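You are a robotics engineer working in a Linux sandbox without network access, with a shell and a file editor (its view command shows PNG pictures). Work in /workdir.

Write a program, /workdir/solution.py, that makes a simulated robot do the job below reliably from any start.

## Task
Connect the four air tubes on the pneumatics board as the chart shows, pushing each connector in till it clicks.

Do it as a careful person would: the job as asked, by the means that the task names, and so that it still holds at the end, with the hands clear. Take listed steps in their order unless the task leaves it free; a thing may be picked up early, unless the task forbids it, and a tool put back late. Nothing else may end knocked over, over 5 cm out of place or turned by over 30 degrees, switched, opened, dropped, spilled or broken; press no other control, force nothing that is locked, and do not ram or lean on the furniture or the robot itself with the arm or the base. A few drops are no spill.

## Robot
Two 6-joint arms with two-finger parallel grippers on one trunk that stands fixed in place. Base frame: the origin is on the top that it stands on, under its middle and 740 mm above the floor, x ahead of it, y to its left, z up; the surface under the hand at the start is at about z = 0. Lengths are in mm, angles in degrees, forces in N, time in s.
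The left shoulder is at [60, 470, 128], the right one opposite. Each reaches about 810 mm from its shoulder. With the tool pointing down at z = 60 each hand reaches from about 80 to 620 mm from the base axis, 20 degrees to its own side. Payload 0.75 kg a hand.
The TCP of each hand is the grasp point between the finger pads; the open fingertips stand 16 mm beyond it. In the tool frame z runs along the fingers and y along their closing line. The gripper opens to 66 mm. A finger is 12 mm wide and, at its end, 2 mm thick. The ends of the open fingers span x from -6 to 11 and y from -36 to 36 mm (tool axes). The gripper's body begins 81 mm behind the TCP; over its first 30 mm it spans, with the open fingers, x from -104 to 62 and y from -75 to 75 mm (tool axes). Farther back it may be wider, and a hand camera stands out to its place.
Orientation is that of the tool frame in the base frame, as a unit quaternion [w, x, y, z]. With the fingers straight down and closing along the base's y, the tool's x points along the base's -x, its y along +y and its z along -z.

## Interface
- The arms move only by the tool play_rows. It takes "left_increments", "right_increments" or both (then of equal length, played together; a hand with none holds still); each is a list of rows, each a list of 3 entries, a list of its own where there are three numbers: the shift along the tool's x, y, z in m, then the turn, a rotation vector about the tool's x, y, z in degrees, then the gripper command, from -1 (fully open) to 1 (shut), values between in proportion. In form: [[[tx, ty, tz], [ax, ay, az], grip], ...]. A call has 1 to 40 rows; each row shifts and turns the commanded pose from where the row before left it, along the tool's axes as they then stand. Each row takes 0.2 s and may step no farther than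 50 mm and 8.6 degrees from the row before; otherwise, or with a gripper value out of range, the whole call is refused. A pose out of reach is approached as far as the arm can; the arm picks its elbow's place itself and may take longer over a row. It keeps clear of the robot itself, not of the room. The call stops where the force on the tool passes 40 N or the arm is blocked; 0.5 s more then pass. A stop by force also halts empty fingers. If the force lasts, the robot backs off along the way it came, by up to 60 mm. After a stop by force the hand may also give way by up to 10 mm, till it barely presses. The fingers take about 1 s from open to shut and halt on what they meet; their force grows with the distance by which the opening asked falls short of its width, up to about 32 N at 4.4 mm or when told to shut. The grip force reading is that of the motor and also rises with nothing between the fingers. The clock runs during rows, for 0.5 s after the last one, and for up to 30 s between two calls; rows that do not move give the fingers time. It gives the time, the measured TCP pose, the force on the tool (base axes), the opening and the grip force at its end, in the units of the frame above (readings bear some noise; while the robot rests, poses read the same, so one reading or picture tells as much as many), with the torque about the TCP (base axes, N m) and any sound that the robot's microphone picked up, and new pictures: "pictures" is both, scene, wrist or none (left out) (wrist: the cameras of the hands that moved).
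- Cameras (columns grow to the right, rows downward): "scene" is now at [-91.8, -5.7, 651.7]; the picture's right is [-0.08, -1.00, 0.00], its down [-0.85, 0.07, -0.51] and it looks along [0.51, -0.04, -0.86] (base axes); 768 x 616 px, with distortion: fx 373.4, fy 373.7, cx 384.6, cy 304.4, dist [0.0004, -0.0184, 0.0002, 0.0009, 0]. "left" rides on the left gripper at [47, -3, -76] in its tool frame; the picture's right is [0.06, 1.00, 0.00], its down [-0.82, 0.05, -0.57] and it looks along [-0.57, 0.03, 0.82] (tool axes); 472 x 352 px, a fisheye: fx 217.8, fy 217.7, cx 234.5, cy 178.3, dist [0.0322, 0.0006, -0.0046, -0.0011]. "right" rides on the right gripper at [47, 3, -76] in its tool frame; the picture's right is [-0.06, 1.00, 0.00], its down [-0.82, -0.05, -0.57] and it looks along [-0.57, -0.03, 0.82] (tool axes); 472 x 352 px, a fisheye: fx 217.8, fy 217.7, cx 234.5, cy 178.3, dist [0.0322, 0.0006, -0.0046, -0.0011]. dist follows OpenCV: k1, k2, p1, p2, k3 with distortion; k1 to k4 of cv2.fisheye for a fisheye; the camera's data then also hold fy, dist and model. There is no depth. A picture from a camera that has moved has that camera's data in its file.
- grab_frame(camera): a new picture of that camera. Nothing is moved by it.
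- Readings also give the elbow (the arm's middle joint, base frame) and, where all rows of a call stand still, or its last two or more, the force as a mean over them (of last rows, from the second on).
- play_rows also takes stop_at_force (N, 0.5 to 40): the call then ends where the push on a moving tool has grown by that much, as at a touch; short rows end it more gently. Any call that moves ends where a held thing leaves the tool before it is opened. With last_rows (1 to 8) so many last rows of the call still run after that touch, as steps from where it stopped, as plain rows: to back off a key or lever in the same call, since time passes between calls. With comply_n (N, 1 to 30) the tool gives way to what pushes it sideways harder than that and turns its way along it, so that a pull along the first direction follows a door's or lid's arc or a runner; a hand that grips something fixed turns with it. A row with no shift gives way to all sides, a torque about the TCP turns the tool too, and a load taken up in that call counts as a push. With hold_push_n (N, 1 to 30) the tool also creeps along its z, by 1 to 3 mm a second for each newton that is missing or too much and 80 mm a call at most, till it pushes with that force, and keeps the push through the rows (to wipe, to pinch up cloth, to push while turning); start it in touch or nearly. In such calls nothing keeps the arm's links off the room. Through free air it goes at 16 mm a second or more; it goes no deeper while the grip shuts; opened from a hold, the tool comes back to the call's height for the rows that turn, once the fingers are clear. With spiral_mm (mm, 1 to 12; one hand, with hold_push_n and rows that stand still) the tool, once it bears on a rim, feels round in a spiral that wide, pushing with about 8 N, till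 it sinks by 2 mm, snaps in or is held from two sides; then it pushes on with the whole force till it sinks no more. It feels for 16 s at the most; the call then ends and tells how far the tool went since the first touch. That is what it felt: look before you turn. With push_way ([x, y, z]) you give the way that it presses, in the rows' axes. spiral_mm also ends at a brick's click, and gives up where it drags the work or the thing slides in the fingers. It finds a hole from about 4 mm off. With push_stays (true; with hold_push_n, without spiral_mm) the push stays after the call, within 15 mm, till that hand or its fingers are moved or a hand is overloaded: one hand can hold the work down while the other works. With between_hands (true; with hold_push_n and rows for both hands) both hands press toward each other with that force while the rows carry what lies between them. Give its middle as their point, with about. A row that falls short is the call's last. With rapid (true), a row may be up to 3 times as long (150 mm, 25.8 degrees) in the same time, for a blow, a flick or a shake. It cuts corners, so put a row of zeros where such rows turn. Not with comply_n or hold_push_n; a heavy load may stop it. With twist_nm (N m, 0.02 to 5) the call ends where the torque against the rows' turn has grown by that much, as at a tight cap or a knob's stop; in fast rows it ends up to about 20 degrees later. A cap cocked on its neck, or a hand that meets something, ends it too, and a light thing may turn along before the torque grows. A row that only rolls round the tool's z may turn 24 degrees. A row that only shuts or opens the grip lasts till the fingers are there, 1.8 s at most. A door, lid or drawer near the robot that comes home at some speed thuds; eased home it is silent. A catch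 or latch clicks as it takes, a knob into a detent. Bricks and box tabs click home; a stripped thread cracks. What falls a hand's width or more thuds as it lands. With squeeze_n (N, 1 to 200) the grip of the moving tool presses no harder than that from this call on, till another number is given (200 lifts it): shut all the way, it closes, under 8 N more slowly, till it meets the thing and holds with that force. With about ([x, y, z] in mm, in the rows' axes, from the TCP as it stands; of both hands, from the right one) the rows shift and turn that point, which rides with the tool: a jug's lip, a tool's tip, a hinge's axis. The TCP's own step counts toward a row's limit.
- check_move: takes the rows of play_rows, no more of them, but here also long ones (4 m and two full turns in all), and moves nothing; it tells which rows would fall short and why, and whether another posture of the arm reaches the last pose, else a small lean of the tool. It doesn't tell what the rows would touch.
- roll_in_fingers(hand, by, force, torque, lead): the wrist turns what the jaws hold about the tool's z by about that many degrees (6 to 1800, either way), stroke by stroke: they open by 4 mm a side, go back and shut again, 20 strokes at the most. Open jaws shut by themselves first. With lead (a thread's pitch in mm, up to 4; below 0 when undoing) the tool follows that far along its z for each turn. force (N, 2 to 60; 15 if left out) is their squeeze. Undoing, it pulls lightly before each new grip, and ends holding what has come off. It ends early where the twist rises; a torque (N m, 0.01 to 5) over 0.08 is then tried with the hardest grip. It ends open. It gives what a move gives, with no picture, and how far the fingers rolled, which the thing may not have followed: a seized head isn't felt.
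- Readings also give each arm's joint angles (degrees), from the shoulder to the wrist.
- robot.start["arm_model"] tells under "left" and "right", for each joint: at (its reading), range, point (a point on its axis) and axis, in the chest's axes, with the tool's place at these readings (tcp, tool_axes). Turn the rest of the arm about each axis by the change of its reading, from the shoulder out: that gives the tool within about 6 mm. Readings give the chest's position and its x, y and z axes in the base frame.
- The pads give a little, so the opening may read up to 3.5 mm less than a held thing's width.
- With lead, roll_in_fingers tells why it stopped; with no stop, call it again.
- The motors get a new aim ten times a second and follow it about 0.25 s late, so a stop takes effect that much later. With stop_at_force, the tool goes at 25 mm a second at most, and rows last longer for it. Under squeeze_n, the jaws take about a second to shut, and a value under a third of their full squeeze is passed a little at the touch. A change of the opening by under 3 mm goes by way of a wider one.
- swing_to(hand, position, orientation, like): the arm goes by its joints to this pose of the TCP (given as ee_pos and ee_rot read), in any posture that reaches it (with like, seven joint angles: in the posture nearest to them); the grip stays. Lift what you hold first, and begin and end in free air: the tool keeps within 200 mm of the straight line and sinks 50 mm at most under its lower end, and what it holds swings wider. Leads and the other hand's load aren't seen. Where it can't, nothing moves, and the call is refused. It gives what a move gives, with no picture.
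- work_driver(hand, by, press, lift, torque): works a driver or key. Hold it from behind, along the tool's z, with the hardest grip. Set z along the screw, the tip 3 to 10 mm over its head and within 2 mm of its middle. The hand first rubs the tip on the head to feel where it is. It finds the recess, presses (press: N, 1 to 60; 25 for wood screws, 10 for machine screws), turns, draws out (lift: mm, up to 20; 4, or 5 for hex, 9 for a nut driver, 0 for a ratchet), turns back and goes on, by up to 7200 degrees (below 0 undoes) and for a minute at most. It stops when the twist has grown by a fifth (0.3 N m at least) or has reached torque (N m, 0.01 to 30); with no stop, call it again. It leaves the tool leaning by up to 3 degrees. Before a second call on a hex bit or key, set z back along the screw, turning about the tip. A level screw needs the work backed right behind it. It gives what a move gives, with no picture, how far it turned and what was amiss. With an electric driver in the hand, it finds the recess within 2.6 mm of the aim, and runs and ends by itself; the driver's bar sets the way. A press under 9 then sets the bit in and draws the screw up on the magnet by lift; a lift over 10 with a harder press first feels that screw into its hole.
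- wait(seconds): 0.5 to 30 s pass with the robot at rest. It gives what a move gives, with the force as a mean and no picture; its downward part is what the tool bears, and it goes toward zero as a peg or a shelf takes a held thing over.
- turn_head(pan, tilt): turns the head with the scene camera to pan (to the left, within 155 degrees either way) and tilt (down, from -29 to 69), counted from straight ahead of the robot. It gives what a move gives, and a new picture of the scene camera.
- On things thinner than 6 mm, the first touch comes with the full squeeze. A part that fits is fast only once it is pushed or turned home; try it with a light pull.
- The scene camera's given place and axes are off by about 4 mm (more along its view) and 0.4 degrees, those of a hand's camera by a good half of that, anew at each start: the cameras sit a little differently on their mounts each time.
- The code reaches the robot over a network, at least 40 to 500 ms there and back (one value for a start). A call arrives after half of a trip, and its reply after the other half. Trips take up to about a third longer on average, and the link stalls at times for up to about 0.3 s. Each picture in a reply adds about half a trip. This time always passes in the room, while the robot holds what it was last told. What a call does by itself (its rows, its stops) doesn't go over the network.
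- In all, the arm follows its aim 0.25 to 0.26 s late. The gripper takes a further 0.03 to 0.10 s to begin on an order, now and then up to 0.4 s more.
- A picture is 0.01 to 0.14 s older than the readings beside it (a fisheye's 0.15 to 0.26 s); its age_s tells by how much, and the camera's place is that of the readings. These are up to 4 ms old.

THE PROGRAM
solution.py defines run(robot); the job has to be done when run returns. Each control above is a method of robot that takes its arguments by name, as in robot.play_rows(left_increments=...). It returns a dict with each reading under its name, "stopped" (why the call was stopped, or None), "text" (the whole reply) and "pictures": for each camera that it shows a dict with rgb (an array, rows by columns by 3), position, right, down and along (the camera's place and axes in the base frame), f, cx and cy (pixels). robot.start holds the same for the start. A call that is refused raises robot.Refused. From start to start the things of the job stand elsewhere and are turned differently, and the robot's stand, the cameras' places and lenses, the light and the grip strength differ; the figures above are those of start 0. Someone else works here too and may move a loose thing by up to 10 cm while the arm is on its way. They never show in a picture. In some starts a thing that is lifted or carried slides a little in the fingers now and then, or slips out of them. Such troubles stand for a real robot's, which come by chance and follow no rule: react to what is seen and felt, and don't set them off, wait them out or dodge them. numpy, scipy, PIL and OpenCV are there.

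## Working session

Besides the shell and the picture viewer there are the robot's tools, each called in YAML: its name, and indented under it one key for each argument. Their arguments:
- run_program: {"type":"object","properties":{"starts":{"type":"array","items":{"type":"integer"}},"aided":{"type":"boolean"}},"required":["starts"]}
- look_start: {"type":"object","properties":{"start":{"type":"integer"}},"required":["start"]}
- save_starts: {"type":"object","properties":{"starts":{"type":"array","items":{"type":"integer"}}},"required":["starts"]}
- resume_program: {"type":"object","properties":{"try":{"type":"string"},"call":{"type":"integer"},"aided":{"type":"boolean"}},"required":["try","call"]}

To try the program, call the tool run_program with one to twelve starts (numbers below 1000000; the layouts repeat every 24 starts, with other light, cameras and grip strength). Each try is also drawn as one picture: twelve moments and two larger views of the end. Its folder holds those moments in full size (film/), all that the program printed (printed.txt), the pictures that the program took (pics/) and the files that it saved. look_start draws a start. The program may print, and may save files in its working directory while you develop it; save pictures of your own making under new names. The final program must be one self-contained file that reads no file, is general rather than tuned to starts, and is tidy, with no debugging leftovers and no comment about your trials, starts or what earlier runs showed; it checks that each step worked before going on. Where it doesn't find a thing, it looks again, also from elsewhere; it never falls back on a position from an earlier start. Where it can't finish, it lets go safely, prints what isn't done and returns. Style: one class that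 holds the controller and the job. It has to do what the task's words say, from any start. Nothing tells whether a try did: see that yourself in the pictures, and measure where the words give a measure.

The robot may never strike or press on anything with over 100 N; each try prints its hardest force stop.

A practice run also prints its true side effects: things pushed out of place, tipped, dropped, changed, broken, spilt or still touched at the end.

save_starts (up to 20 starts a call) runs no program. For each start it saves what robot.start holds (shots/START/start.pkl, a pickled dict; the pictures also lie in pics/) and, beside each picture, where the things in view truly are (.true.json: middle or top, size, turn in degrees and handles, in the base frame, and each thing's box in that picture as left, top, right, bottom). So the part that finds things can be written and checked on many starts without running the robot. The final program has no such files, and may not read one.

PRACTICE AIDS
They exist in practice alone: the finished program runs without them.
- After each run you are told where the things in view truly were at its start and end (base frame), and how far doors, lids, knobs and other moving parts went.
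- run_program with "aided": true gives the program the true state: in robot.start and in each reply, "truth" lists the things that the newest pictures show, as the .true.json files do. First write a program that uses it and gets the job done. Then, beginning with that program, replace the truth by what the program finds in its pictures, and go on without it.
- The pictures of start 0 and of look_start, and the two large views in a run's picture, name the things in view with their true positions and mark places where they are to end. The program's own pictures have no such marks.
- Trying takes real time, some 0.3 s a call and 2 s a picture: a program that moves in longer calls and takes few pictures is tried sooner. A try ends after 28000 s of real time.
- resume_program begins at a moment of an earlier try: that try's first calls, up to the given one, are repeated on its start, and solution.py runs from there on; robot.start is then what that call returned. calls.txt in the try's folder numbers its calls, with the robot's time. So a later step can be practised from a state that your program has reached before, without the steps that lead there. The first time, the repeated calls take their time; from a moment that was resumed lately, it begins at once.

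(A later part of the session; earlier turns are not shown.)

View /workdir/v/m.png

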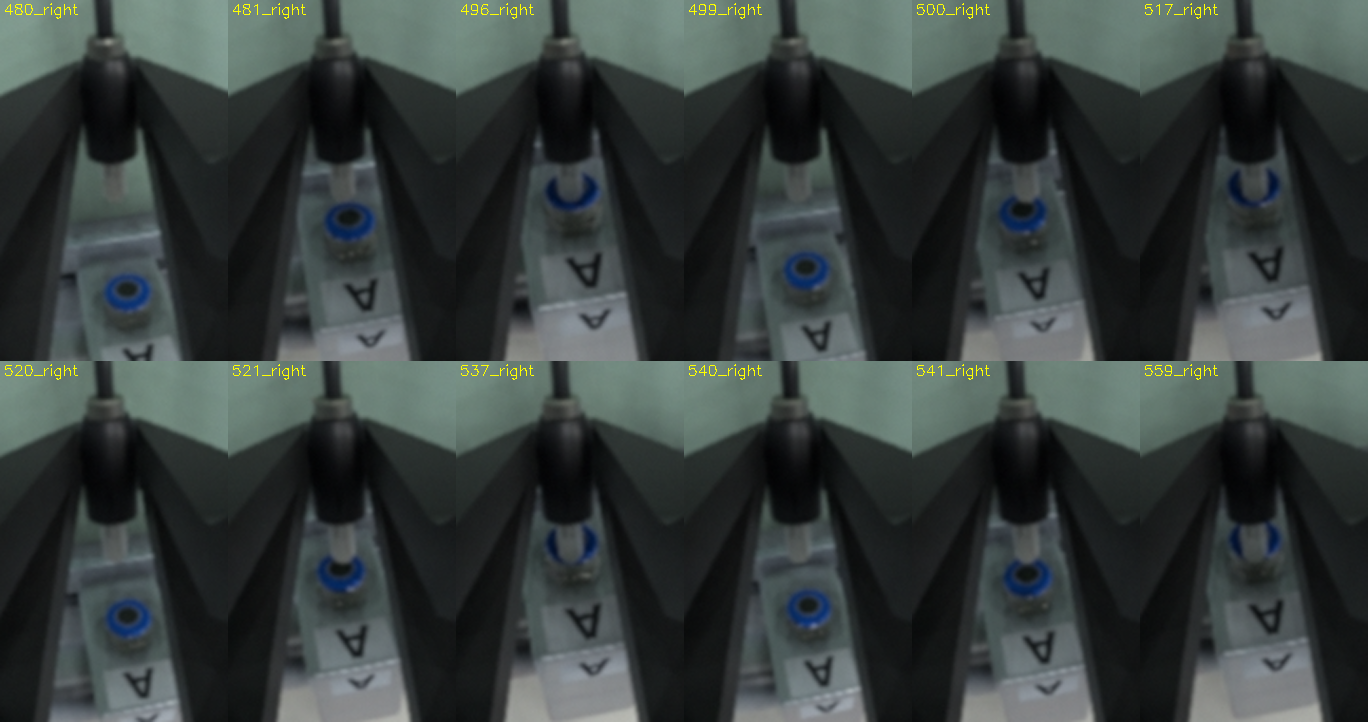

